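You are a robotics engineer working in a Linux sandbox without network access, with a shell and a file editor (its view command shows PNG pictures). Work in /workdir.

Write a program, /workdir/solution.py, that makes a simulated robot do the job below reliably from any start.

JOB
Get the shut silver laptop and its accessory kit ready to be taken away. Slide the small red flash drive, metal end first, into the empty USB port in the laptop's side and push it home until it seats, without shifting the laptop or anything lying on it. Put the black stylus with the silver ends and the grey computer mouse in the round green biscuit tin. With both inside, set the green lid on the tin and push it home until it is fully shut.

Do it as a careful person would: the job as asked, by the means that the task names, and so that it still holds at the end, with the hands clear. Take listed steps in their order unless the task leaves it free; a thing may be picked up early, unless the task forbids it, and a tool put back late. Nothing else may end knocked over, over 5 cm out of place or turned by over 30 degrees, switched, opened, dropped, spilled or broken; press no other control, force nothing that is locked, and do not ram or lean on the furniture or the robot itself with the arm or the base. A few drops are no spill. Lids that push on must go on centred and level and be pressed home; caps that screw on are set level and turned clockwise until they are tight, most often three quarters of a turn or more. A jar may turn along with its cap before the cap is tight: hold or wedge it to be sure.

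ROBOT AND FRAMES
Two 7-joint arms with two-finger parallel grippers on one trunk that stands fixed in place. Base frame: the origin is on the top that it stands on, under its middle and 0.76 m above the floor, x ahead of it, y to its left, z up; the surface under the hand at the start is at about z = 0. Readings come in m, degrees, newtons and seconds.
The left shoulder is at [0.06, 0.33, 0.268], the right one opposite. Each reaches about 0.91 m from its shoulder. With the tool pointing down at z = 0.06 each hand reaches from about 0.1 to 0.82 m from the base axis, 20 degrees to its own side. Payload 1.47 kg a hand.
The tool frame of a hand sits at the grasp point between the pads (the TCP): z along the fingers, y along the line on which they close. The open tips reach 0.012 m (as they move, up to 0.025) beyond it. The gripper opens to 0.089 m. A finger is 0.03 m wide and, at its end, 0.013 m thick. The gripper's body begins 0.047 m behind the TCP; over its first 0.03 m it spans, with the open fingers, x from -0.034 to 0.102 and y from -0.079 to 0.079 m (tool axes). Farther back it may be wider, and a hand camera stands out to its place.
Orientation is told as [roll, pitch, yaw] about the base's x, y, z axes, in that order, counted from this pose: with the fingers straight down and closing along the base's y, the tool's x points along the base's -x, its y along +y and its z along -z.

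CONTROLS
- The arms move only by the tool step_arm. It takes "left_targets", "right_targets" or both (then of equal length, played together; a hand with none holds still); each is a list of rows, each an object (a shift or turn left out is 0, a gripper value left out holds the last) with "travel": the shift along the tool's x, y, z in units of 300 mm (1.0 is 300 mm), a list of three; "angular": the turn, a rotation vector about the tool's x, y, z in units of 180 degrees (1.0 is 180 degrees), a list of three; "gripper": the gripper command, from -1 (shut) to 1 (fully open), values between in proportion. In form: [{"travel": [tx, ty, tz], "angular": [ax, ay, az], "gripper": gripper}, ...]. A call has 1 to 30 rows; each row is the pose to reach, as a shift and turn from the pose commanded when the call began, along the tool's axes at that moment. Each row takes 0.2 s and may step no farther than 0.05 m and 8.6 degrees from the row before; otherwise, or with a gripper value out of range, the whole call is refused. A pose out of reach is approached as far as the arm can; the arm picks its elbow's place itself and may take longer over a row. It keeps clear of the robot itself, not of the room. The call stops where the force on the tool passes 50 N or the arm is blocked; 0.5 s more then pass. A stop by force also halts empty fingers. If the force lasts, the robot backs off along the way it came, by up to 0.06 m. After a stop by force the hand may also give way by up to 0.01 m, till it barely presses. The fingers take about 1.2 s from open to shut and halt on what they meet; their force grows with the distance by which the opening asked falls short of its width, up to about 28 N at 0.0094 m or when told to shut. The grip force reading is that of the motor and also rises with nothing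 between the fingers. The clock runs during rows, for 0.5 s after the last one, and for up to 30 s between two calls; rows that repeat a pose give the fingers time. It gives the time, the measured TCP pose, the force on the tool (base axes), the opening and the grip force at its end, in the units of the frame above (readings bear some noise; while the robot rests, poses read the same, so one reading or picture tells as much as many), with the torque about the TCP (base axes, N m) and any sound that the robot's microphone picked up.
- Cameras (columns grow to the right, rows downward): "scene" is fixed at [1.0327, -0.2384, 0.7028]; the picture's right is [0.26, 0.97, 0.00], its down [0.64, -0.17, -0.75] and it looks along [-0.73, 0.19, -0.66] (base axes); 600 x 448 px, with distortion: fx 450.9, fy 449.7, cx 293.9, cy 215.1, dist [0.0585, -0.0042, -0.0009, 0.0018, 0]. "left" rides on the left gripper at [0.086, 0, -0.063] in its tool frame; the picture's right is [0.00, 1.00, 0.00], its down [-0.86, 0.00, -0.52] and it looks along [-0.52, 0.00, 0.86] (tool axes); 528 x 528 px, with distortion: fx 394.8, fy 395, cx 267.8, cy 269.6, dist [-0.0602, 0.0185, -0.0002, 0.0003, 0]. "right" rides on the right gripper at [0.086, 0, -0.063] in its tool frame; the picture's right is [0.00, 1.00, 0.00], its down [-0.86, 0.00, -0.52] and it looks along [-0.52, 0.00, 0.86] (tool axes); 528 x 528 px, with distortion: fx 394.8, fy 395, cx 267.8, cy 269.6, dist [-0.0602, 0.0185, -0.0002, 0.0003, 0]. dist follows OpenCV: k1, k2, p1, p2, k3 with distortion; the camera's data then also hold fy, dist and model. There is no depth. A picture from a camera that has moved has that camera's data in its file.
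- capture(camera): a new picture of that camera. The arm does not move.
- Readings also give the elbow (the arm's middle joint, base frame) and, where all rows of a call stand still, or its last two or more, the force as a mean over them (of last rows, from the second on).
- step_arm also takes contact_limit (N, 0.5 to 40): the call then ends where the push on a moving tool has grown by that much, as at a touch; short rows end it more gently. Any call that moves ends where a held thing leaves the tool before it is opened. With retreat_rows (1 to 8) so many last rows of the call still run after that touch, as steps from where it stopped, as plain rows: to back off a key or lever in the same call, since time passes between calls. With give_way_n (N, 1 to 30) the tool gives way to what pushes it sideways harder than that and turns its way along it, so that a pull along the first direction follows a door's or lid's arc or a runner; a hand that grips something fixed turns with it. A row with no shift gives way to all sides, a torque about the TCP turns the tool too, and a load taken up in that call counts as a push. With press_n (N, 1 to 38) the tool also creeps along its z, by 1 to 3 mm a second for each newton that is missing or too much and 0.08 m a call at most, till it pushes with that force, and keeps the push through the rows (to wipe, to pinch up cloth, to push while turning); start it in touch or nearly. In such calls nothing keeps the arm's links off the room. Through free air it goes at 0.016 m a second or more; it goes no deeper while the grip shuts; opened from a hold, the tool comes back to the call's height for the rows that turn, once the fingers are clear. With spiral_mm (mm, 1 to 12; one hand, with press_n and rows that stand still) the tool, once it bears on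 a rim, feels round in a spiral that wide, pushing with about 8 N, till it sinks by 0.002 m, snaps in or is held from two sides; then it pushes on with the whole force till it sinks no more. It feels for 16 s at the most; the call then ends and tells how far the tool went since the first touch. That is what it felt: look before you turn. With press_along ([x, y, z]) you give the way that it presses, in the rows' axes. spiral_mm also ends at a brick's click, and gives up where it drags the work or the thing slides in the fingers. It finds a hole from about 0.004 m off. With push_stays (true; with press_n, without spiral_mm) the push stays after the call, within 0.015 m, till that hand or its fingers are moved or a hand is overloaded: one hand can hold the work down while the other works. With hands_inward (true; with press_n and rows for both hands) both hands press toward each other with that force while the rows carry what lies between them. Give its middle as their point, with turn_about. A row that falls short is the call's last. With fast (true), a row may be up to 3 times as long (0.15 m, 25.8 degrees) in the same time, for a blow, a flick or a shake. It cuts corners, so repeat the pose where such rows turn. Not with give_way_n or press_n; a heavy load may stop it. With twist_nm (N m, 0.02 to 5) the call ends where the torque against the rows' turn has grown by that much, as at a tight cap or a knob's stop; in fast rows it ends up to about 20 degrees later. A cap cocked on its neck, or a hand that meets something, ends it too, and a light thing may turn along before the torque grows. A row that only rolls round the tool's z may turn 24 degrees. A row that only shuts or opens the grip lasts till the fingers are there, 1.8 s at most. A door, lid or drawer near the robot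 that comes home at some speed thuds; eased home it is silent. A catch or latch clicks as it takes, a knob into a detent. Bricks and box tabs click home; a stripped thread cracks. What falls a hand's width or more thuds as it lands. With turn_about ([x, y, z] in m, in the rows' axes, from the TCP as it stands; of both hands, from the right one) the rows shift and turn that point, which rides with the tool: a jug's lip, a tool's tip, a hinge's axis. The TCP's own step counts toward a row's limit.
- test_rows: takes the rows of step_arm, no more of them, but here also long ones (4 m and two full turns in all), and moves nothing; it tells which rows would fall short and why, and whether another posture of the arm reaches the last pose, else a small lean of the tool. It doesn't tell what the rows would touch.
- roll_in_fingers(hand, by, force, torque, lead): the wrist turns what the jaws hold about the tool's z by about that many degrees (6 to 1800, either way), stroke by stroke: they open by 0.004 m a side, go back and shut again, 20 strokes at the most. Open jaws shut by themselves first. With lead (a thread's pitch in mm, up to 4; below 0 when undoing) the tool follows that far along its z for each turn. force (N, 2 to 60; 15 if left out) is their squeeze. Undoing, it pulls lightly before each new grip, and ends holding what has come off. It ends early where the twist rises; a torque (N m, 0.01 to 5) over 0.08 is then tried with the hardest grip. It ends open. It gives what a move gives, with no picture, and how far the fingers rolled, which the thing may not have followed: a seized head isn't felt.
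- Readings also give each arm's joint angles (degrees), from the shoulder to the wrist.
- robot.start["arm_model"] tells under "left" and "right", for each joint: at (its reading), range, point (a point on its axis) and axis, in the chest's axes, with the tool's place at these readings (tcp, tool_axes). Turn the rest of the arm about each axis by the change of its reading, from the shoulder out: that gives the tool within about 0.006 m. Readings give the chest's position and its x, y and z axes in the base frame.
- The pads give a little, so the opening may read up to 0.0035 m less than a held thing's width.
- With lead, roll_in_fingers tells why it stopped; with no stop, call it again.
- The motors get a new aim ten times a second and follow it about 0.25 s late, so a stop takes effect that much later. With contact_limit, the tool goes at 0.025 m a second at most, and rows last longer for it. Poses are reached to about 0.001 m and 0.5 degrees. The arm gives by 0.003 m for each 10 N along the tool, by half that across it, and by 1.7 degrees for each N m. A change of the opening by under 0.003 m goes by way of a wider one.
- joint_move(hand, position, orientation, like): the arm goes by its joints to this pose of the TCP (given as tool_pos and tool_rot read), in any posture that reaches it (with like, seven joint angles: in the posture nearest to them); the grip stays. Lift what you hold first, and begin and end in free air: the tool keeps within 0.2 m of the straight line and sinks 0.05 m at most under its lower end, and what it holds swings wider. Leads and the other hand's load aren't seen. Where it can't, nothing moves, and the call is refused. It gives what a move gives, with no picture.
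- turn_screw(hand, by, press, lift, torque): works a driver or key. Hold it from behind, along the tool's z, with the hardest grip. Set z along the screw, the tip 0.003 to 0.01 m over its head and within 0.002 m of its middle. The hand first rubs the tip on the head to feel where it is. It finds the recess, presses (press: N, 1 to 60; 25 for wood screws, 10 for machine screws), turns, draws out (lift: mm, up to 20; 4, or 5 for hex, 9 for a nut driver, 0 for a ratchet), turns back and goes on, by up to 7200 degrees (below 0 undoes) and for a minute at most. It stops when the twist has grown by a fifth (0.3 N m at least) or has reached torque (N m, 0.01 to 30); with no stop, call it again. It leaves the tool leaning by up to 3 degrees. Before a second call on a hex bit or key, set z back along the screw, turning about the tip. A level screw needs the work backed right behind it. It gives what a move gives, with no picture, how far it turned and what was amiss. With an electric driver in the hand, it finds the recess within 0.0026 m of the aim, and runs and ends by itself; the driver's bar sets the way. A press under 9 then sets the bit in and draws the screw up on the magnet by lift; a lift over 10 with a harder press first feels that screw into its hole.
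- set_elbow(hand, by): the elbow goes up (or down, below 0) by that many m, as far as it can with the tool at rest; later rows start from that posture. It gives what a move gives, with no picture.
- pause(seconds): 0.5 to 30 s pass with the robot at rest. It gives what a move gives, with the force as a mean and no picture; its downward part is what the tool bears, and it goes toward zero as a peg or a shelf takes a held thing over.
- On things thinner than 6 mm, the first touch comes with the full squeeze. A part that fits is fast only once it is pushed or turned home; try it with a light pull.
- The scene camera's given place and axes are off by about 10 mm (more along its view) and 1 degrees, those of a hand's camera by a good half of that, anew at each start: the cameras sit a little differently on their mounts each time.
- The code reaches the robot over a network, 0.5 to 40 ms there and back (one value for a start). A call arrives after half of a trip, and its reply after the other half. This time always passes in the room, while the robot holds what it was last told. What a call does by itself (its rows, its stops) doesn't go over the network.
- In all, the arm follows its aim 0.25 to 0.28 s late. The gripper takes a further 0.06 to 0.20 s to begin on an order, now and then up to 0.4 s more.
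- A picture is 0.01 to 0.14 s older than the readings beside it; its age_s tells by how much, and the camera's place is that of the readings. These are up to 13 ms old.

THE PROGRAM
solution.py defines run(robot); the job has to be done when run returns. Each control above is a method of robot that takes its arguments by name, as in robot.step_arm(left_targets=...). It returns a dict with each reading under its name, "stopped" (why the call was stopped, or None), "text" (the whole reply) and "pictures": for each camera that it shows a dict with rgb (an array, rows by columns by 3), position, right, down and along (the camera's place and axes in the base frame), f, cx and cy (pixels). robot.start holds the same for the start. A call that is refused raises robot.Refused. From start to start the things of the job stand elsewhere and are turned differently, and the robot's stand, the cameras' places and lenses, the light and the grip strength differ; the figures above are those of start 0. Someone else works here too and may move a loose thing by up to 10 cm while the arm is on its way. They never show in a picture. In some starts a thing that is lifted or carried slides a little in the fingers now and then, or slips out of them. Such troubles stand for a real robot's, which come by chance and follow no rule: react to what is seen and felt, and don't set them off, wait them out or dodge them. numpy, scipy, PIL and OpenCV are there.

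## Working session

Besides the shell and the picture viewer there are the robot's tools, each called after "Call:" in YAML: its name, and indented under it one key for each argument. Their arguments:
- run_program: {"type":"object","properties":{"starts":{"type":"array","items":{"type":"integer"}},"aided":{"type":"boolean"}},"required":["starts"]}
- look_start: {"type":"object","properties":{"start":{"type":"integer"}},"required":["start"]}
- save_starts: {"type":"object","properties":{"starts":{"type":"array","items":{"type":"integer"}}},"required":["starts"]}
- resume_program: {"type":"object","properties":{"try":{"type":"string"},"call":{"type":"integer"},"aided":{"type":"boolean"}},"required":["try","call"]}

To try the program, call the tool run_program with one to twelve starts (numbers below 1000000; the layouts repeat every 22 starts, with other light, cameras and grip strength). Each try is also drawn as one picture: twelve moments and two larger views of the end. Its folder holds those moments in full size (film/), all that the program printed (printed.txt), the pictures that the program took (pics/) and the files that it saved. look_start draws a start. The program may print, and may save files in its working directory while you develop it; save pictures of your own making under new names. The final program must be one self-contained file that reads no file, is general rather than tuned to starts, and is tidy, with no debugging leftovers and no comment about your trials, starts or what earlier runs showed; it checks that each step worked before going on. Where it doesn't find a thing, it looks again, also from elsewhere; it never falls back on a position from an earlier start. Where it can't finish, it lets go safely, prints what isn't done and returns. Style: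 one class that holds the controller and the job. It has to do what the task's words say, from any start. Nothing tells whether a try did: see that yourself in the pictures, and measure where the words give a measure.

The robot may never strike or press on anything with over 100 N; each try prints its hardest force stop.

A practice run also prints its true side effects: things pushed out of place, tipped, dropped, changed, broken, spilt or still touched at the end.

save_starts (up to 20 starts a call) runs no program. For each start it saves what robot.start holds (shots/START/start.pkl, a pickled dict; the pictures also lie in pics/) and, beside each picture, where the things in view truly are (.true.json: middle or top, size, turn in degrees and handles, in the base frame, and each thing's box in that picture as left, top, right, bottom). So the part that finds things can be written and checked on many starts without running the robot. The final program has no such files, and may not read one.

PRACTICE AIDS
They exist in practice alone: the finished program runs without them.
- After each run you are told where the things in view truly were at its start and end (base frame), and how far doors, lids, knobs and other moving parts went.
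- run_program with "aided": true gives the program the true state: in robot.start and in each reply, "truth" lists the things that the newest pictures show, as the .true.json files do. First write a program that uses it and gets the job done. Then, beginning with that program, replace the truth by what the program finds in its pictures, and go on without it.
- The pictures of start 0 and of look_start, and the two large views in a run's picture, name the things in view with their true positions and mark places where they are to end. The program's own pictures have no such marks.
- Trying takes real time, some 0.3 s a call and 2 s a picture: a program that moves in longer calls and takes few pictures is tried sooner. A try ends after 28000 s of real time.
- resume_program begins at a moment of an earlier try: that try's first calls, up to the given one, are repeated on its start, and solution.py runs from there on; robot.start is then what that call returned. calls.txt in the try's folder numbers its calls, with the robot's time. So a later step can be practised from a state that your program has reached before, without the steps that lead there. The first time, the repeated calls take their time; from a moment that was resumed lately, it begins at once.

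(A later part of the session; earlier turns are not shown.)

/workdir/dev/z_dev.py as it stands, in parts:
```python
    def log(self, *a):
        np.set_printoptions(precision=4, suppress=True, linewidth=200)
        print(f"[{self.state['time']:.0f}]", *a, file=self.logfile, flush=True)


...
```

```bash
cd /workdir; cat > dev/lg.sh <<'E'
# brief log: lg.sh run_dir [grep pattern]
for d in "$@"; do echo "== $d"; grep -v -e 'locate.*True' -e ' descend' -e 'port score' -e ' before' -e 'in hand' -e ' slide' -e 'closed' $d/log.txt | sed 's/np.float64//g; s/array//g; s/  */ /g; s/stopped in row [0-9]* ([a-z]* hand): //; s/the force on the tool changed by as much as was asked.*/TOUCH/; s/\(\.[0-9]\{4\}\)[0-9]*/\1/g' | cut -c1-210; done
E
sh dev/lg.sh runs/017_start45 runs/017_start46 runs/017_start48
```

```text
== runs/017_start45
[89] port [ 0.6509 -0.2045 94.9815]
[103] approach drive right (-0.013, 0, 0, 0) cost 1.03 crowd 0.0 [ 16. -14. -13. 124. -4. 69. -176.]
[137] stop right [ 0.6566 -0.2645 0.0275 94.9 0. 0.1 ] TOUCH
[152] approach drive right (-0.013, 0, 0, 0) cost 0.48 crowd 0.0 [ 8. 25. -3. 77. 1. 78. 91.]
[171] stop right [ 0.6574 -0.2661 0.0261 94.8 0.1 0. ] TOUCH
[188] approach drive right (-0.013, 0, 0, 0) cost 0.48 crowd 0.0 [ 8. 25. -2. 77. 1. 78. 91.]
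[209] stop right [ 0.6564 -0.2662 0.0259 95. -0.3 0.1 ] TOUCH
[224] approach drive right (-0.013, 0, 0, 0) cost 0.47 crowd 0.0 [ 7. 25. -1. 77. 0. 78. 91.]
[243] stop right [ 0.6561 -0.2624 0.0268 94.8 -0.1 -0.2 ] TOUCH
[258] approach drive right (-0.013, 0, 0, 0) cost 0.48 crowd 0.0 [ 8. 25. -3. 77. 1. 78. 91.]
[282] pressed 0.0118 [ 0.6532 -0.2372 0.0325 93.9 0.3 1.8 ] snap it sank and bears again, or is held fro [('right_mean force', [1.75, -4.61, 0.01]), ('the right tool went since the first touch', [-0.0016, 0.012
[300] approach stylus right (0, 180, 12, 0) cost 0.1 crowd 0.0 [-53. -24. 19. 135. 16. 59. -42.]
[314] berth stylus -0.46 [ 0.1539 -0.1239 0.037 -74.5 12.1 12.2 ] 0.0114
[331] stop right [ 0.1553 -0.1223 0.0392 -74.5 12.1 12.1 ] TOUCH
[331] lowered 0.0032 0.0 [ 0.1539 -0.1239 0.037 -74.5 12.1 12.2 ]
[351] approach mouse right (-0.012, 180, 25, 0) cost 0.91 crowd 1.9 [-77. -32. 23. 137. -3. 93. 142.]
[382] approach mouse right (0, 180, 12, 0) cost 0.66 crowd 4.2 [-73. -44. 14. 145. 1. 88. 136.]
[395] berth mouse 1.51 [ 0.201 -0.1365 0.0338 113.3 12.2 0.3 ] 0.0119
[398] stop right [ 0.1913 -0.5107 0.1638 -11.6 11.9 0.3 ] the held thing left the tool; the commanded pose is now the None 
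[426] approach mouse right (0, 180, 12, 0) cost 0.37 crowd 0.7 [-60. -47. 4. 147. -4. 89. 139.]
[439] berth mouse 0.98 [ 0.1986 -0.1327 0.0341 104.9 12. -0.3 ] 0.0121
[456] stop right [ 0.1996 -0.1321 0.0339 104.8 12.2 -0.2 ] TOUCH
[456] lowered 0.0008 0.063 [ 0.1986 -0.1327 0.0341 104.9 12. -0.3 ]
[483] approach lid right (0, 240, 0, 0) cost 0.08 crowd 0.0 [ 50. 3. 14. 107. -1. 70. 4.]
[493] locate lid False [ 0.2793 0.1093 -0.0001]
[504] approach lid right (0, 270, 0, 0) cost 0.1 crowd 0.0 [ 51. 3. 13. 107. -1. 70. -26.]
[513] locate lid False [0.2791 0.1097 0. ]
[524] approach lid right (0, 210, 0, 0) cost 0.11 crowd 0.0 [ 50. 3. 14. 107. -1. 70. 34.]
[534] locate lid False [0.2795 0.1092 0.0001]
[551] approach lid left (0, 120, 0, 0) cost 0.13 crowd 0.0 [ 72. -36. -21. 139. -13. 75. -2.]
[564] lid ref [-0.0018 -0.0003 0.0306] 0.2000 (([-0.0025, 0.0001, 0.0314]), (0.3716))
[569] lid now (([-0.0025, -0.0001, 0.0314]), (0.2391))
[573] lid lowered 0.0011 [ 0.1923 -0.1255 0.1183 120. 0. -0.1 ] [ 0.1921 -0.1259 0.1171 120. 0.0675 0. ] [0.4, -1.6, -0.3]
[576] pressed [ 0.0003 -0.0002 0.0002 0.1 0.0325 -0.1 ] snap None [('left_mean force', [-1.32, 3.03, 11.39])]
== runs/017_start46
[94] port [ 0.6521 0.0963 95.1055]
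[112] approach drive right (-0.013, 0, 0, 0) cost 0.44 crowd 0.0 [ 30. 7. 8. 102. -1. 71. -142.]
[146] stop right [ 0.6575 0.0349 0.0271 95.1 -0.6 -0.3 ] TOUCH
[150] stop right [ 0.6562 0.0355 0.2029 95. -0.6 -0.1 ] None None time: 150.0
left_tool_pos: [0.1214, 0.7701, 0.34]
left_tool_rot: [0.0, 0.1, -95.2]
left_ft_force: [0.3, 0.1, 0.4]
left_torque: [0.02, 0.02, 0.01]
left_grip_width: 0.0889
left_grip_force: 0.1
left_join
[151] stop right [ 0.6548 0.0354 0.205 95.1 -0.6 -0.3 ] None None time: 150.7
left_tool_pos: [0.1213, 0.7701, 0.34]
left_tool_rot: [0.0, 0.1, -95.2]
left_ft_force: [0.7, 0.6, -0.3]
left_torque: [0.01, -0.02, -0.01]
left_grip_width: 0.0889
left_grip_force: 0.0
left_j
[164] approach drive left (-0.013, 0, 0, 0) cost 0.54 crowd 0.4 [ 25. 46. 3. 42. -2. 91. -58.]
[190] pressed 0.0110 [ 0.6547 0.062 0.0318 94.6 0.7 0.8 ] snap it sank and bears again, or is held from [('left_mean force', [2.18, -5.3, 0.42]), ('the left tool went since the first touch', [-0.0011, 0.0121, -
[209] approach stylus right (0, 180, 12, 0) cost 0.1 crowd 0.0 [ 8. -14. 9. 126. 15. 67. -88.]
[222] berth stylus -0.56 [ 0.2473 0.0686 0.0357 -52.8 12. 12. ] 0.0113
[237] lowered -0.0011 0.0095 [ 0.2473 0.0686 0.0357 -52.8 12. 12. ]
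[255] approach mouse left (0, 0, 12, 0) cost 0.09 crowd 0.1 [ 76. -2. 8. 115. 9. 58. -41.]
[268] berth mouse 1.01 [ 0.2967 0.0825 0.033 135.6 12.4 0.1 ] 0.0083
[281] stop left [ 0.2974 0.0837 0.0331 135.8 12.2 0.1 ] TOUCH
[281] lowered 0.0010 0.0627 [ 0.2967 0.0825 0.033 135.6 12.4 0.1 ]
[308] approach lid left (0, 210, 0, 0) cost 0.2 crowd 0.0 [-20. -50. -0. 150. -0. 81. 10.]
[317] locate lid False [ 0.2803 0.4099 -0. ]
[335] approach lid left (0, 180, 0, 0) cost 0.21 crowd 0.0 [-20. -50. 0. 150. 0. 81. -20.]
[345] locate lid False [ 0.2802 0.4098 -0. ]
[365] approach lid left (0, 240, 0, 0) cost 0.23 crowd 0.0 [-20. -50. 0. 149. 0. 81. 40.]
[374] locate lid False [0.2799 0.4099 0. ]
[392] approach lid left (0, 150, 0, 0) cost 0.24 crowd 0.0 [-19. -50. -1. 150. -0. 81. -49.]
[402] locate lid False [ 0.2801 0.4097 -0.0001]
[421] approach lid left (0, 270, 0, 0) cost 0.26 crowd 0.0 [-21. -50. 1. 150. 0. 81. 70.]
[430] locate lid False [0.28 0.4099 0.0001]
[449] approach lid left (0, 120, 0, 0) cost 0.27 crowd 0.0 [-18. -50. -1. 150. -1. 80. -79.]
[458] locate lid False [ 0.28 0.4096 -0.0001]
Traceback (most recent call last):
 File "solution.py", line 874, in run
 job.run()
 ~~~~~~~^^
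 File "solution.py", line 862, in run
 self.shut_tin()
 ~~~~~~~~~~~~~^^
 File "solution.py", line 846, in shut_tin
 hand = self.pick("lid")
 File "solution.py", line 641, in pick
 raise RuntimeError(f"the {name} could not be picked up")
RuntimeError: the lid could not be picked up
== runs/017_start48
[94] port [ 0.6525 -0.0054 95.0173]
[114] approach drive right (-0.013, 0, 0, 0) cost 0.44 crowd 0.5 [ 24. -4. 4. 114. 0. 70. -153.]
[148] stop right [ 0.6579 -0.0646 0.0262 95. -0.3 0.2 ] TOUCH
[163] approach drive right (-0.013, 0, 0, 0) cost 0.55 crowd 0.0 [ 28. 42. -8. 51. 5. 88. 106.]
[197] approach drive right (-0.013, 0, 0, 0) cost 0.55 crowd 0.0 [ 26. 42. -5. 50. 4. 88. 107.]
[219] pressed 0.0112 [ 0.6551 -0.038 0.0319 94.8 0.2 0.1 ] snap it sank and bears again, or is held fro [('right_mean force', [0.12, -3.59, 0.83]), ('the right tool went since the first touch', [-0.0008, 0.0121
[242] approach stylus left (0.02, 0, 38, 0) cost 6.36 crowd 3.0 [ 43. -31. -9. 149. 38. 45. -78.]
[252] stop left [ 0.341 0.0392 0.029 91.7 37.9 -0.1 ] TOUCH
[256] berth stylus 2.13 [ 0.1744 0.0044 0.0367 421.7 37.9 -12.1 ] -0.0153
[266] stop left [ 0.1746 0.0056 0.0654 61.9 37.7 -12.4 ] TOUCH
[266] lowered 0.0296 0.0095 [ 0.1744 0.0044 0.0367 421.7 37.9 -12.1 ]
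[266] berth stylus 2.13 [ 0.1742 0.0048 0.0367 421.7 37.9 -12.1 ] -0.0153
[275] stop left [ 0.1728 0.0034 0.0656 61.6 37.8 -12. ] TOUCH
[275] lowered 0.0299 0.0095 [ 0.1742 0.0048 0.0367 421.7 37.9 -12.1 ]
[275] berth stylus 2.13 [ 0.1741 0.0047 0.0367 421.7 37.9 -12.1 ] -0.0153
[284] stop left [ 0.1746 0.0046 0.0616 61.8 38. -12.2 ] TOUCH
[284] lowered 0.0259 0.0091 [ 0.1741 0.0047 0.0367 421.7 37.9 -12.1 ]
[293] stop left [ 0.3424 0.0367 0.0456 91.2 37.7 0. ] TOUCH
[321] approach stylus right (-0.02, 180, 38, 0) cost 6.42 crowd 3.9 [ 51. -28. -18. 145. 34. 46. -80.]
[332] stop right [ 0.348 -0.0395 0.0292 -88.4 38.1 0.2 ] TOUCH
[357] approach stylus left (0.02, 0, 38, 0) cost 6.43 crowd 3.9 [ 46. -30. -10. 148. 37. 43. -76.]
[365] stop left [ 0.3451 0.0324 0.049 91.4 37.9 -0.1 ] TOUCH
[384] approach stylus right (-0.02, 180, 25, 0) cost 6.5 crowd 9.0 [ 41. -24. -4. 139. 24. 52. -67.]
[391] stop right [ 0.3466 -0.0323 0.0701 -87.9 25. 0.1 ] TOUCH
[405] approach stylus left (0.02, 0, 25, 0) cost 6.52 crowd 9.2 [ 29. -25. 8. 140. 29. 52. -66.]
[412] stop left [ 0.3426 0.0288 0.0701 92.7 25.2 -0.1 ] TOUCH
[427] approach stylus right (-0.02, 180, 12, 0) cost 6.66 crowd 15.2 [ 30. -18. 11. 130. 15. 61. -58.]
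[434] stop right [ 0.3473 -0.0281 0.0685 -88.5 12.3 -0.1 ] TOUCH
[453] approach stylus left (-0.02, 180, 25, 0) cost 6.67 crowd 9.0 [ 59. 16. -1. 89. -12. 97. 151.]
[460] stop left [ 0.3469 -0.0321 0.0699 -88.2 24.7 0.3 ] TOUCH
Traceback (most recent call last):
 File "solution.py", line 874, in run
 job.run()
 ~~~~~~~^^
 File "solution.py", line 860, in run
 self.stow("stylus")
 ~~~~~~~~~^^^^^^^^^^
 File "solution.py", line 801, in stow
 hand = self.pick(name)
 File "solution.py", line 641, in pick
 raise RuntimeError(f"the {name} could not be picked up")
RuntimeError: the stylus could not be picked up
```

```bash
cd /workdir && cat dev/a_head.py dev/b_see.py
```

```text
"""Plugs the flash drive into the laptop, packs stylus and mouse into the tin and shuts the tin.

A pose of a hand is [x, y, z, yaw, pitch, roll] in m and degrees; at yaw 0 the fingers point down with the
camera behind them on the robot's side, and a positive pitch raises the camera. The place of a thing on the
desk is [x, y, yaw of its long axis].
"""
from collections import namedtuple
from itertools import combinations, product

import cv2
import numpy as np
from scipy import ndimage
from scipy.optimize import least_squares
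from scipy.spatial.transform import Rotation

HANDS = ("left", "right")
SIDE = {"left": 1, "right": -1}
DOWN = np.diag([-1.0, 1.0, -1.0])
UP = np.array([0.0, 0.0, 1.0])
CRUISE = 0.27
OPEN = 0.0888

CARRY = 0.165
LOW = 0.145
PORT_HEIGHT = 0.0093
PLUG_LENGTH = 0.012
TIN_FLOOR = 0.004
LID_RISE = 0.071

# A thing's outline (half length, half width, corner radius, heights of its lower and upper edge), the tones that
# fill it, that must not surround it and that end at its edge, the cell size of the search and the score it needs.
Shape = namedtuple("Shape", "length width corner low high fill surround edge cell sure")
SHAPES = {
    "tin": Shape(0.0978, 0.0978, 0.0978, 0.0845, 0.0845, "grey", "grey", "grey", 0.004, 0.15),
    "lid": Shape(0.0995, 0.0995, 0.0995, 0.0055, 0.0155, "green", "green", "green", 0.004, 0.2),
    "laptop": Shape(0.1625, 0.1135, 0.01, 0.007, 0.014, "neutral", "any", "neutral", 0.005, 0.2),
    "mouse": Shape(0.056, 0.0315, 0.03, 0.01, 0.02, "grey", "any", "grey", 0.005, 0.4),
    "stylus": Shape(0.061, 0.0047, 0.002, 0.0045, 0.0045, "black", "any", "neutral", 0.002, 0.36),
    "drive": Shape(0.020, 0.0075, 0.001, 0.001, 0.007, "red", "any", "red", 0.002, 0.36),
}

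# How a thing is taken: opening on the way down, opening when held, height of the lowest fingertip corner, and
# the shifts along it, turns from its axis, pitches and rolls of the hand that will do, the preferred one first.
Hold = namedtuple("Hold", "opening width height shifts turns pitches rolls")
HOLDS = {
    "drive": Hold(0.032, 0.0146, 0.001, [-0.013], [0], [0], [0]),
    "stylus": Hold(0.028, 0.0085, 0.001, [0, 0.02, -0.02], [0, 180], [12, 0, 25, -15, 38], [0]),
    "mouse": Hold(0.084, 0.061, 0.005, [0, 0.012, -0.012], [0, 180, 15, -15, 165, 195], [12, 0, 25, -12, 35], [0, 10, -10]),
    "lid": Hold(0.046, 0.0213, 0.019, [0], range(0, 360, 30), [0, 12, -12, 24, -24], [0]),
}


class Job:
    def __init__(self, robot):
        self.robot = robot
        self.state = robot.start
        self.shoulder = {h: np.array(robot.start["arm_model"][h]["point"][0][:2]) for h in HANDS}
        self.mount = {h: np.zeros(6) for h in HANDS}
        self.wood = {}
        self.views = []
        self.places = {}

    # ---------------------------------------------------------------- geometry

    @staticmethod
    def wrap(angle, period=360.0):
        return (angle + period / 2) % period - period / 2

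    @staticmethod
    def axes(pose):
        """The tool's axes in the base frame, as columns."""
        return DOWN @ Rotation.from_euler("ZYX", np.asarray(pose[3:]) * [-1, 1, 1], degrees=True).as_matrix()

    @staticmethod
    def flat(yaw):
        """Level axes that are turned by yaw, as rows."""
        return Rotation.from_euler("z", -yaw, degrees=True).as_matrix()

    def spot(self, place, local):
        """Base coordinates of points that are given along, across and above a place."""
        return np.asarray(local) @ self.flat(place[2]) + [place[0], place[1], 0.0]

    @staticmethod
    def outside(shape, along, across):
        """Signed distance from a shape's outline."""
        a = np.abs(along) - shape.length + shape.corner
        b = np.abs(across) - shape.width + shape.corner
        return np.hypot(np.maximum(a, 0), np.maximum(b, 0)) + np.minimum(np.maximum(a, b), 0) - shape.corner

    @staticmethod
    def outline(shape, count=160):
        """Evenly spaced points on a shape's outline, and their outward normals."""
        angle = np.radians(np.arange(361.0) + 0.01)
        normal = np.column_stack([np.cos(angle), np.sin(angle)])
        ring = np.sign(normal) * [shape.length - shape.corner, shape.width - shape.corner] + shape.corner * normal
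        run = np.r_[0, np.cumsum(np.linalg.norm(np.diff(ring, axis=0), axis=1))]
        at = np.linspace(0, run[-1], count, endpoint=False)
        angle = np.interp(at, run, angle)
        return (np.column_stack([np.interp(at, run, ring[:, 0]), np.interp(at, run, ring[:, 1]), 0 * at]),
                np.column_stack([np.cos(angle), np.sin(angle), 0 * at]))

    @staticmethod
    def tip(width):
        """How far the fingertips reach beyond the TCP at an opening."""
        return np.sqrt(0.055 ** 2 - (width / 2 - 0.009) ** 2) - 0.0296

    def gripper(self, width):
        """The hand at an opening as boxes in the tool frame, the four of the fingers first."""
        pad, tip = width / 2, self.tip(width)
        boxes = []
        for side in (1, -1):
            boxes.append([(-0.015, 0.015), (side * pad, side * (pad + 0.013)), (tip - 0.035, tip)])
            boxes.append([(-0.017, 0.017), (side * pad, side * (pad + 0.032)), (-0.047, tip - 0.035)])
        span = max(0.055, pad + 0.0345)
        return boxes + [[(-0.034, 0.034), (-span, span), (-0.077, -0.047)],
                        [(0.034, 0.102), (-0.023, 0.023), (-0.095, -0.047)],
                        [(-0.06, 0.04), (-0.06, 0.06), (-0.15, -0.077)]]

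    # ---------------------------------------------------------------- pictures

    def camera(self, view, mount=None):
        """Place and axes of the camera that took a view, corrected for how it sits on its mount."""
        mount = self.mount[view["hand"]] if mount is None else mount
        lens = np.column_stack([view[key] for key in ("right", "down", "along")])
        return view["position"] + lens @ mount[3:], lens @ Rotation.from_rotvec(mount[:3]).as_matrix()

    def project(self, view, points):
        origin, lens = self.camera(view)
        local = (points - origin) @ lens
        x, y = (local[..., k] / np.maximum(local[..., 2], 1e-3) for k in (0, 1))
        k1, k2, p1, p2, k3 = view["dist"]
        r = np.minimum(x * x + y * y, 1.5)
        gain = 1 + r * (k1 + r * (k2 + r * k3))
        return (view["cx"] + view["f"] * (x * gain + 2 * p1 * x * y + p2 * (r + 2 * x * x)),
                view["cy"] + view["fy"] * (y * gain + 2 * p2 * x * y + p1 * (r + 2 * y * y)))

    def unhidden(self, view):
        """Mask of the pixels that the hand's own fingers leave free."""
        if "mask" not in view:
            mask = np.ones(view["rgb"].shape[:2], np.uint8)
            for box in self.gripper(view["width"])[:4]:
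                corners = view["pose"][:3] + np.array(list(product(*box))) @ self.axes(view["pose"]).T
                pixels = np.column_stack(self.project(view, corners)).astype(np.int32)
                cv2.fillConvexPoly(mask, cv2.convexHull(pixels), 0)
            view["mask"] = cv2.erode(mask, np.ones((9, 9), np.uint8)) > 0
        return view["mask"]

    def colours(self, view, points):
        """Red, green and blue at a two-dimensional array of points; NaN where they are not in view."""
        u, v = (np.clip(c, -9, 9999).astype(np.float32) for c in self.project(view, points))
        image = np.where(self.unhidden(view)[..., None], view["rgb"] + np.float32(3), np.float32("nan"))
        return np.moveaxis(cv2.remap(image, u, v, cv2.INTER_LINEAR, borderValue=(np.nan,) * 3), -1, 0)

    def tone(self, view, points, name):
        """How well the colour at each point suits a tone, 0 to 1. Colours are judged against the desk's wood."""
        def over(value, limit, soft):
            return np.clip((value - limit) / soft + 0.5, 0, 1)

        red, green, blue = self.colours(view, points)
        wood = self.wood[view["hand"]]
        tint, cool, light = np.log(green / red * wood[0] / wood[1]), blue / green, green / wood[1]
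        if name == "wood":
            return over(-tint, -0.22, 0.05) * over(-cool, -0.48, 0.05)
        if name == "green":
            return over(tint, 0.55, 0.3) * over(-cool, -0.74, 0.1)
        if name == "grey":
            return over(tint, 0.29, 0.2) * over(cool, 0.55, 0.25) * over(-tint, -0.72, 0.1) * over(light, 0.4, 0.2)
        shades = {"red": over(cool - tint, 0.82, 0.2) * over(-tint, -0.12, 0.1),
                  "black": over(tint, 0.1, 0.1) * over(cool, 0.5, 0.1) * over(-cool, -1.05, 0.1) * over(-light, -0.75, 0.2)}
        shades["neutral"] = np.maximum(shades["black"], over(tint, 0.27, 0.12))
        shades["any"] = np.maximum(shades["neutral"], shades["red"])
        return shades[name]

    def calibrate(self):
        """Learns the wood's colour and the cameras' mounts from the grain that several views share."""
        sift = cv2.SIFT_create(1500, contrastThreshold=0.008, edgeThreshold=15)
        marks, samples = [], {hand: [] for hand in HANDS}
        for number, view in enumerate(self.views):
            hue, saturation, value = cv2.split(cv2.cvtColor(view["rgb"], cv2.COLOR_RGB2HSV))
            wood = cv2.medianBlur(((hue < 25) & (saturation > 130) & (value > 40)).astype(np.uint8), 5)
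            wood = cv2.erode(wood, np.ones((9, 9), np.uint8))
            samples[view["hand"]].append(view["rgb"][wood > 0][::16])
            keys, codes = sift.detectAndCompute(cv2.cvtColor(view["rgb"], cv2.COLOR_RGB2GRAY), wood)
            if keys:
                matrix = np.array([[view["f"], 0, view["cx"]], [0, view["fy"], view["cy"]], [0, 0, 1]])
                pixels = np.array([[key.pt] for key in keys]) - 0.25
                rays = np.insert(cv2.undistortPoints(pixels, matrix, np.array(view["dist"]))[:, 0], 2, 1, axis=1)
                origin, lens = self.camera(view)
                ways = rays @ lens.T
                marks.append((number, rays, codes / 512, origin - ways * origin[2] / ways[:, 2:]))
        self.wood = {hand: np.median(np.concatenate(samples[hand]), axis=0) + 3 for hand in HANDS}
        pairs = []
        for (i, rays_i, codes_i, desk_i), (j, rays_j, codes_j, desk_j) in combinations(marks, 2):
            likeness = codes_i @ codes_j.T
            best = likeness.argmax(axis=1)
            good = (likeness.max(axis=1) > 0.9) & (np.linalg.norm(desk_i - desk_j[best], axis=1) < 0.035)
            pairs.append((np.full(good.sum(), i), np.full(good.sum(), j), rays_i[good], rays_j[best[good]]))
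        i, j, rays_i, rays_j = (np.concatenate(part) for part in zip(*pairs))

        def misfit(mounts):
            cameras = [self.camera(view, mounts.reshape(2, 6)[HANDS.index(view["hand"])]) for view in self.views]
            origins, lenses = (np.array(part) for part in zip(*cameras))
            ways = np.einsum("nij,nj->ni", lenses[i], rays_i)
            seen = np.einsum("nji,nj->ni", lenses[j], origins[i] - ways * origins[i, 2:] / ways[:, 2:] - origins[j])
            return np.r_[400 * (seen[:, :2] / seen[:, 2:] - rays_j[:, :2]).ravel(), 30 * mounts]

        mounts = np.zeros(12)
        for scale in (5.0, 2.0, 0.8):
            mounts = least_squares(misfit, mounts, loss="cauchy", f_scale=scale, x_scale=0.01).x
        self.mount = dict(zip(HANDS, mounts.reshape(2, 6)))

    # ---------------------------------------------------------------- finding things

    def chart(self, views, points, tone):
        """A tone at the points, averaged over views with the steepest and nearest counting most."""
        total = weight = 1e-12
        for view in views:
            value = self.tone(view, points, tone)
            ray = points - self.camera(view)[0]
            share = np.isfinite(value) * ray[..., 2] ** 4 / np.einsum("...i,...i", ray, ray) ** 3
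            total, weight = total + share * np.nan_to_num(value), weight + share
        return np.where(weight > 1e-9, total / weight, np.nan)

    def search(self, name, views, near=None):
        """The likeliest places of a thing, best first: it fills its shape and stands out from what is round it."""
        shape = SHAPES[name]
        cell, border = shape.cell, 0.012
        if near is None:
            xs, ys = np.arange(-0.1, 0.85, cell), np.arange(-0.8, 0.8, cell)
        else:
            xs, ys = (np.arange(c - 0.14 - shape.length, c + 0.14 + shape.length, cell) for c in near[:2])
        grid = np.stack(np.meshgrid(xs, ys, [shape.high], indexing="ij"), axis=-1)[:, :, 0]
        fill, surround = (np.nan_to_num(self.chart(views, grid, tone), nan=0.3).astype(np.float32)
                          for tone in (shape.fill, shape.surround))
        reach = int((np.hypot(shape.length, shape.width) + border) / cell) + 2
        offsets = np.moveaxis(np.mgrid[-reach:reach + 1, -reach:reach + 1], 0, -1) * cell
        yaws = [0.0] if shape.length == shape.width else np.arange(0.0, 180.0, 5.0)
        best, best_yaw = np.full(fill.shape, -1.0), np.zeros(fill.shape)
        for yaw in yaws:
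            along, across = np.moveaxis(offsets @ self.flat(yaw)[:2, :2].T, -1, 0)
            distance = self.outside(shape, along, across)
            inner = (distance < -0.0015) & (np.abs(along) < (0.036 if name == "stylus" else 1))
            outer = (distance > 0.003) & (distance < border)
            score = cv2.filter2D(fill, -1, inner / inner.sum()) * (1 - cv2.filter2D(surround, -1, outer / outer.sum())) ** 2
            best, best_yaw = np.maximum(best, score), np.where(score > best, yaw, best_yaw)
        peaks = np.argwhere((best == ndimage.maximum_filter(best, int(0.08 / cell))) & (best > 0.2))
        found = [(best[a, b], np.array([xs[a], ys[b], best_yaw[a, b]])) for a, b in peaks]
        return sorted(found, key=lambda item: -item[0])[:3]

    def edges(self, view, points, normals, span, tone):
        """Where a tone ends along each normal (NaN if it does not), and which of the points are in view."""
        steps = np.linspace(-span, span, 41)
        profile = self.tone(view, points[:, None] + normals[:, None] * steps[:, None], tone)
        seen = np.isfinite(profile).all(axis=1)
        fall = np.nan_to_num(-np.diff(profile, axis=1))
        strength = ndimage.convolve1d(fall, np.ones(19), axis=1, mode="constant")
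        window = np.abs(np.arange(40) - strength.argmax(axis=1)[:, None]) <= 9
        drop = np.maximum(fall, 0) * window + 1e-9
        shift = drop @ (steps[1:] + steps[:-1]) / 2 / drop.sum(axis=1)
        return np.where(seen & (strength.max(axis=1) > 0.5), shift, np.nan), seen

    def trace(self, shape, view, place):
        """Fits a shape's outline to the edges in a view: its place, and how much of the outline agrees."""
        points, normals = self.outline(shape)
        place = np.array(place, float)
        for span in shape.cell * np.array([4.0, 2.0, 1.0]):
            facing = normals @ self.flat(place[2])
            rim = self.spot(place, points)
            rim[:, 2] = np.where(np.einsum("ni,ni->n", facing, self.camera(view)[0] - rim) > 0, shape.low, shape.high)
            shift, seen = self.edges(view, rim, facing, span, shape.edge)
            found = np.isfinite(shift)
            if found.mean() < 0.15:
                return place, 0.0
            design = np.column_stack([facing[:, :2], np.cross(points, normals)[:, 2], np.ones(len(points))])[found]
            fit = least_squares(lambda x: np.r_[design @ x - shift[found], x * [0.1, 0.1, 0.003, 2]], np.zeros(4),
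                                loss="cauchy", f_scale=span / 5, x_scale=[1e-3, 1e-3, 1e-2, 1e-3]).x
            place += [fit[0], fit[1], np.degrees(fit[2])]
        agree = np.sum(np.abs(design @ fit - shift[found]) < 0.6 * span)
        return place, agree / max(seen.sum(), 0.55 * len(points))

    def locate(self, name, views, near=None):
        """Notes where the views show a thing, if they do."""
        shape = SHAPES[name]
        guesses = self.search(name, views, near) + ([] if near is None else [(0.62, near)])
        best = shape.sure
        self.notes = []
        for score, guess in guesses:
            traces = [self.trace(shape, view, guess) for view in views]
            traces = sorted((t for t in traces if t[1] > 0.45), key=lambda t: -t[1])[:3]
            if not traces:
                continue
            place = np.median([t[0] for t in traces], axis=0)
            if name == "drive":
                ends = self.spot(place, list(product((0.026, -0.026), (-0.003, 0, 0.003), [0.005]))).reshape(2, 3, 3)
                metal = np.nan_to_num(self.chart(views, ends, "grey")).mean(axis=1)
                place[2] += 180.0 * metal.argmax()
                score *= metal.max() > 0.3
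            if score * traces[0][1] > best:
                best, self.places[name] = score * traces[0][1], place
            self.notes.append(f'{score:.2f}/{traces[0][1]:.2f}')
        self.log('  locate', name, best > shape.sure, self.places.get(name), *self.notes)
        return best > shape.sure

    def port_in(self, view, side, reach):
        """The middle of a port's dark mouth within reach of a place on the laptop's side, or None."""
        cell = 0.0002
        along, up = np.arange(-reach - 0.008, reach + 0.008, cell), np.arange(-0.003, 0.021, cell)
        grid = self.spot(side, np.stack(np.meshgrid([0.0], along, up, indexing="ij"), axis=-1)[0])
        shade = np.log(self.colours(view, grid).sum(axis=0))

        def patch(wide, high, sideways, upward):
            size = (round(wide / cell), round(high / cell))
            mean = ndimage.uniform_filter(np.nan_to_num(shade), size) / np.maximum(
                ndimage.uniform_filter(np.isfinite(shade) * 1.0, size), 1e-6)
            return ndimage.shift(mean, (-sideways / cell, -upward / cell), order=1)

        mouth = np.maximum.reduce([patch(0.004, 0.003, k, 0) for k in (-0.0036, 0, 0.0036)])
        frame = [patch(0.001, 0.003, k * 0.007, 0) for k in (-1, 1)] + [patch(0.010, 0.001, 0, k * 0.0034) for k in (-1, 1)]
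        score = np.where(np.isfinite(shade), np.minimum.reduce(frame) - mouth, 0)
        a, b = np.unravel_index(score.argmax(), score.shape)
        self.dbg = shade, score
        self.log('  port score', score[a, b], along[a], up[b])
        if score[a, b] < 0.3:
            return None
        labels = ndimage.label(score > 0.7 * score[a, b])[0]
        origin = self.camera(view)[0]
        ray = grid[labels == labels[a, b]].mean(axis=0) - origin
        return np.r_[(origin + ray * (PORT_HEIGHT - origin[2]) / ray[2])[:2], side[2]]

    def lid_in_hand(self, view, centre, tilt):
        """Refines the middle of the held lid's upper edge and its tilt about the closing line, in the tool frame."""
        shape, axes = SHAPES["lid"], self.axes(view["pose"])
        points, normals = self.outline(shape)
        lens = (self.camera(view)[0] - view["pose"][:3]) @ axes
        for span in (0.016, 0.008, 0.004):
            turn = Rotation.from_euler("y", -tilt, degrees=True).as_matrix()
            rim, facing = centre + points @ turn.T, normals @ turn.T
            shift = self.edges(view, view["pose"][:3] + rim @ axes.T, facing @ axes.T, span, "green")[0]
            found = np.isfinite(shift)
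            if found.sum() < 15:
                return None
            slope = -np.einsum("ni,ni->n", facing, rim - lens) / ((rim - lens) @ turn[:, 2])
            design = np.column_stack([normals[:, :2], slope, slope * points[:, 0]])[found]
            fit = least_squares(lambda x: np.r_[design @ x - shift[found], x * [0.1, 0.1, 0.1, 0.01]], np.zeros(4),
                                loss="cauchy", f_scale=span / 8, x_scale=[1e-3, 1e-3, 1e-3, 1e-2]).x
            centre, tilt = centre + turn @ fit[:3], tilt + np.degrees(fit[3])
        return centre, tilt
```

```bash
cd /workdir && cat dev/c_move.py dev/z_dev.py dev/lg.sh dev/mk.sh dev/off.py
```

```text
    # ---------------------------------------------------------------- moving

    def pose(self, hand):
        turn = Rotation.from_euler("xyz", self.state[hand + "_tool_rot"], degrees=True).as_matrix()
        angles = Rotation.from_matrix(DOWN @ turn @ DOWN).as_euler("ZYX", degrees=True)
        return np.r_[self.state[hand + "_tool_pos"], angles * [-1, 1, 1]]

    def width(self, hand):
        return self.state[hand + "_grip_width"]

    @staticmethod
    def raised(pose, height):
        return np.r_[pose[:2], height, pose[3:]]

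    def polar(self, hand, point):
        """Distance and bearing of a point from a hand's shoulder."""
        dx, dy = point[:2] - self.shoulder[hand]
        return np.hypot(dx, dy), np.degrees(np.arctan2(dy, dx))

    def twist(self, hand, pose):
        """The roll of the wrist at a pose when the elbow is straight up."""
        return self.wrap(self.polar(hand, pose)[1] - pose[3] + 180.0)

    def strain(self, hand, pose):
        """How far a pose is from those that the arm reaches with ease."""
        radius = self.polar(hand, pose[:3] - 0.25 * self.axes(pose)[:, 2])[0]
        twist = abs(self.twist(hand, pose))
        return (abs(radius - 0.42) + 20 * max(0.23 - radius, radius - 0.68, 0)
                + twist / 900 + max(twist - 160, 0) / 30)

    def divide(self, start, path, step, turn):
        poses = []
        for end in path:
            gap = end - start
            count = int(np.ceil(max(np.linalg.norm(gap[:3]) / step, np.linalg.norm(gap[3:]) / turn, 1)))
            poses += [start + gap * (k + 1) / count for k in range(count)]
            start = end
        return poses

    def rows(self, hand, poses):
        here = self.pose(hand)
        axes, turn, rows = self.axes(here), np.zeros(3), []
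        for pose in poses:
            short = Rotation.from_matrix(axes.T @ self.axes(pose)).as_rotvec() / np.pi
            long = short * (1 - 2 / max(np.linalg.norm(short), 1e-9))
            turn = long if np.linalg.norm(long - turn) < np.linalg.norm(short - turn) else short
            rows.append({"travel": ((pose[:3] - here[:3]) @ axes / 0.3).tolist(), "angular": turn.tolist()})
        return {hand + "_targets": rows}

    def nearest(self, hand, pose):
        """The same pose, with its yaw counted the short way from the hand's."""
        yaw = self.pose(hand)[3]
        return np.r_[pose[:3], yaw + self.wrap(pose[3] - yaw), pose[4:]]

    def reaches(self, hand, path, any_posture=False):
        poses = path if any_posture else self.divide(self.pose(hand), path, 0.2, 45.0)
        try:
            text = self.robot.test_rows(**self.rows(hand, poses))["text"]
        except self.robot.Refused as e:
            self.log('  test refused', e)
            return False
        return "every row is in reach" in text or (any_posture and "another posture of the arm reaches" in text)

    def follow(self, hand, path, step=0.03, **options):
        """Moves along a path; False if the hand was stopped or fell short."""
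        poses = self.divide(self.pose(hand), path, step, 7.0)
        while poses:
            part, poses = self.divide(self.pose(hand), [self.nearest(hand, poses[0])], 0.045, 8.0) + poses[1:24], poses[24:]
            self.state = self.robot.step_arm(**self.rows(hand, part), **options)
            if self.state["stopped"] or "out of reach" in self.state["text"]:
                self.log('  stop', hand, self.pose(hand), str(self.state["stopped"])[:90], self.state.get('heard'), '' if self.state["stopped"] else self.state["text"][:200])
                return False
        return True

    def move(self, hand, pose, step=0.03, **options):
        return self.follow(hand, [self.nearest(hand, pose)], step, **options)

    def rise(self, hand, height=CRUISE):
        if self.pose(hand)[2] < height - 0.005:
            self.move(hand, self.raised(self.pose(hand), height))

    def grip(self, hand, width):
        if width > 0 and abs(self.width(hand) - width) < 0.003:
            return
        row = {"gripper": float(np.clip(2 * width / OPEN - 1, -1, 1))}
        self.state = self.robot.step_arm(**{hand + "_targets": [row] * 3})

    def swing(self, hand, pose):
        """Goes by the joints, high over the desk, to the plainest posture for a pose."""
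        self.rise(hand)
        side = SIDE[hand]
        like = [-side * self.polar(hand, pose)[1], -10.0, 0.0, 110.0, 0.0, 80.0, -side * self.twist(hand, pose)]
        turn = Rotation.from_matrix(self.axes(pose) @ DOWN).as_euler("xyz", degrees=True)
        try:
            self.state = self.robot.joint_move(hand=hand, position=pose[:3].tolist(), orientation=turn.tolist(),
                                               like=[float(angle) for angle in like])
        except self.robot.Refused as e:
            self.log('  swing refused', hand, pose, e)
            return False
        return not self.state["stopped"]

    def park(self, hand):
        """Turns an arm out to its own side, where it is in nobody's way."""
        (x, y), side = self.shoulder[hand], SIDE[hand]
        rest = np.array([x + 0.06, y + side * 0.44, 0.34, -side * 95.0, 0, 0])
        if np.linalg.norm(self.pose(hand)[:3] - rest[:3]) > 0.02 and not self.swing(hand, rest):
            self.swing(hand, np.array([x + 0.36, y, 0.34, 180.0, 0, 0]))
            self.swing(hand, rest)

    def hover(self, hand, pose):
        """Brings a hand to a high pose with the other one out of the way."""
        self.park(HANDS[hand == "left"])
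        if self.swing(hand, pose):
            return True
        x, y = self.shoulder[hand]
        return (self.reaches(hand, [pose], any_posture=True)
                and self.swing(hand, np.array([x + 0.36, y, 0.34, 180.0, 0, 0])) and self.swing(hand, pose))

    def ways(self, hand, goal, height):
        """Paths to over a goal at a height, round the arm's own foot, one for each way that the wrist can turn."""
        start = self.raised(self.pose(hand), height)
        (near, bearing), (far, heading) = self.polar(hand, start), self.polar(hand, goal)
        sweep = self.wrap(heading - bearing)
        joint = -SIDE[hand] * self.state[hand + "_joint angles"][6]
        twist = joint + self.wrap(self.twist(hand, start) - joint) + sweep
        turns = [self.wrap(goal[3] - start[3]) + full for full in (0, -360, 360)]
        for turn in sorted((t for t in turns if abs(twist - t) < 215), key=lambda t: abs(twist - t) + 0.15 * abs(t)):
            end = np.r_[goal[:2], height, start[3] + turn, goal[4:]]
            shares = np.linspace(0, 1, int(abs(sweep) // 15) + 2)
            way = start + shares[:, None] * (end - start)
            angles = np.radians(bearing + shares * sweep)
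            way[:, :2] = self.shoulder[hand] + ((near + shares * (far - near)) * [np.cos(angles), np.sin(angles)]).T
            yield list(way)

    def carry(self, hand, goals, height=CARRY):
        """Carries what is held to over the first goal that the hand can then go down to, and returns that goal."""
        for goal in goals:
            for way in self.ways(hand, goal, height):
                if self.reaches(hand, way + [self.raised(way[-1], goal[2])]):
                    return goal if self.follow(hand, way) else None
        for goal in goals:
            if (self.reaches(hand, [goal], any_posture=True) and self.hover(hand, self.raised(goal, CRUISE))
                    and self.reaches(hand, [self.nearest(hand, goal)])):
                return goal if self.move(hand, self.raised(goal, height)) else None
        return None

    def lower(self, hand, goal, force=3.0):
        """Goes down to a pose or till it touches, slowly at the end; tells how far above the pose it ended."""
        if self.pose(hand)[2] < goal[2] + 0.012 or self.move(hand, self.raised(goal, goal[2] + 0.008), contact_limit=force):
            self.move(hand, goal, 0.0015, contact_limit=force)
        return self.pose(hand)[2] - goal[2]

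    # ---------------------------------------------------------------- looking

    def look(self, hand):
        self.state = self.robot.pause(seconds=0.5)
        picture = self.robot.capture(camera=hand)["pictures"][hand]
        self.views.append(dict(picture, hand=hand, pose=self.pose(hand), width=self.width(hand)))
        return self.views[-1]

    def survey(self):
        """Looks over the desk with both hands from places all round, and returns the views."""
        stations = [(0.40, 0.25, 0.30, 85, 10, 0), (0.33, 0.13, 0.34, 180, 0, 0), (0.60, 0.12, 0.34, 170, 20, 0),
                    (0.42, 0.26, 0.27, 180, 10, 18), (0.42, 0.24, 0.27, 265, 0, -15), (0.60, 0.42, 0.36, 190, 20, 0),
                    (0.38, 0.52, 0.34, 180, 5, 0)]
        views = []
        for hand in sorted(HANDS, key=lambda h: -abs(self.pose(h)[1])):
            side = SIDE[hand]
            if self.width(hand) < OPEN - 0.005:
                self.rise(hand)
                self.grip(hand, OPEN)
            for x, y, z, yaw, pitch, roll in stations:
                if self.hover(hand, np.array([x, side * y, z, -side * yaw, pitch, side * roll])):
                    views.append(self.look(hand))
        return views

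    def vantages(self, place, hands=HANDS):
        """Hands and poses from which a camera looks steeply down on a place, the easiest first."""
        options = []
        for hand, twist, pitch in product(hands, range(-120, 121, 40), (24, 12, 0)):
            pose = np.array([0, 0, 0.3, self.polar(hand, place)[1] + 180.0 - twist, pitch, 0])
            lens, ray = np.array([[0.086, 0, -0.063], [-0.42, 0, 0.91]]) @ self.axes(pose).T
            pose[:2] = place[:2] - (lens - ray * (pose[2] + lens[2]) / ray[2])[:2]
            options.append((self.strain(hand, pose) - pitch / 100, hand, pose))
        return [option[1:] for option in sorted(options, key=lambda option: option[0])]

    def inspect(self, name, hands=HANDS):
        """Looks for a thing from above its last place, and then once more from another side."""
        tried = []
        for hand, pose in self.vantages(self.places[name], hands)[:12]:
            if len(tried) < 2 and all(abs(self.wrap(pose[3] - yaw)) > 60 for yaw in tried) and self.hover(hand, pose):
                self.grip(hand, OPEN)
                if self.locate(name, [self.look(hand)], self.places[name]):
                    return True
                tried.append(pose[3])
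        return False

    def find(self, name, hands=HANDS):
        """Finds a thing afresh: where it last was, or else anywhere on the desk."""
        if not (name in self.places and self.inspect(name, hands)) and not self.locate(name, self.survey()):
            raise RuntimeError(f"the {name} was not found")

    def log(self, *a):
        np.set_printoptions(precision=4, suppress=True, linewidth=200)
        print(f"[{self.state['time']:.0f}]", *a, file=self.logfile, flush=True)


def run(robot):
    import pickle, traceback
    job = Job(robot)
    job.logfile = open('log.txt', 'w')
    try:
        job.run()
    except Exception:
        traceback.print_exc(file=job.logfile)
        print(traceback.format_exc()[-600:])
    try:
        c = job.places['laptop'][:2] + [0.0, -0.17]
        hand = 'left' if c[1] > 0 else 'right'
        job.hover(hand, np.array([0.55, c[1], 0.42, 180, 15, 0]))
        job.grip(hand, OPEN)
        job.look(hand)
    except Exception:
        pass
    job.logfile.close()
    pickle.dump(dict(views=[{k: v for k, v in w.items() if k != 'mask'} for w in job.views], mount=job.mount, wood=job.wood, places=job.places,
                     start={k: v for k, v in robot.start.items() if k != 'pictures'}), open('all.pkl', 'wb'))
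# brief log: lg.sh run_dir [grep pattern]
for d in "$@"; do echo "== $d"; grep -v -e 'locate.*True' -e ' descend' -e 'port score' -e ' before' -e 'in hand' -e ' slide' -e 'closed' $d/log.txt | sed 's/np.float64//g; s/array//g; s/  */ /g; s/stopped in row [0-9]* ([a-z]* hand): //; s/the force on the tool changed by as much as was asked.*/TOUCH/; s/\(\.[0-9]\{4\}\)[0-9]*/\1/g' | cut -c1-210; done
cd /workdir/dev; cat a_head.py b_see.py c_move.py d_job.py z_dev.py > ../solution.py; python3 -m py_compile ../solution.py
import pickle,glob,sys,re,time,types,numpy as np,cv2
np.set_printoptions(precision=2,suppress=True,linewidth=190)
sys.path.insert(0,'/workdir/dev')
src=''.join(open(f).read() for f in sorted(glob.glob('/workdir/dev/[a-h]_*.py')))
exec(compile(src,'sol','exec'))
Job.log=lambda self,*a: print(*a) if getattr(self,'verbose',0) else None
def load(f):
    d=pickle.load(open(f,'rb')); x,T=pickle.load(open(f.replace('survey','cal'),'rb'))
    j=Job(types.SimpleNamespace(start=d['start'])); j.views=d['views'][2:]
    j.mount=dict(zip(HANDS,x.reshape(2,6)))
    for h in HANDS:
        allp=np.concatenate([v['rgb'][::4,::4].reshape(-1,3) for v in j.views if v['hand']==h]); hsv=cv2.cvtColor(allp[None],cv2.COLOR_RGB2HSV)[0]
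        j.wood[h]=np.median(allp[(hsv[:,1]>130)&(hsv[:,0]<25)&(hsv[:,2]>40)],0)+3
    P={}
    for n,k,o in (('tin','biscuit tin',0),('lid','lid',0),('laptop','laptop',0),('mouse','computer mouse',90),('stylus','stylus',0),('drive','flash drive',90)):
        P[n]=np.r_[T[k]['centre'][:2],T[k]['yaw']+o]
    P['drive'][0]-=0.006
    return j,P
def loadall(f):
    d=pickle.load(open(f,'rb')); j=Job(types.SimpleNamespace(start=d['start']))
    j.views,j.mount,j.wood,j.places=d['views'],d['mount'],d['wood'],d['places']
    return j
```

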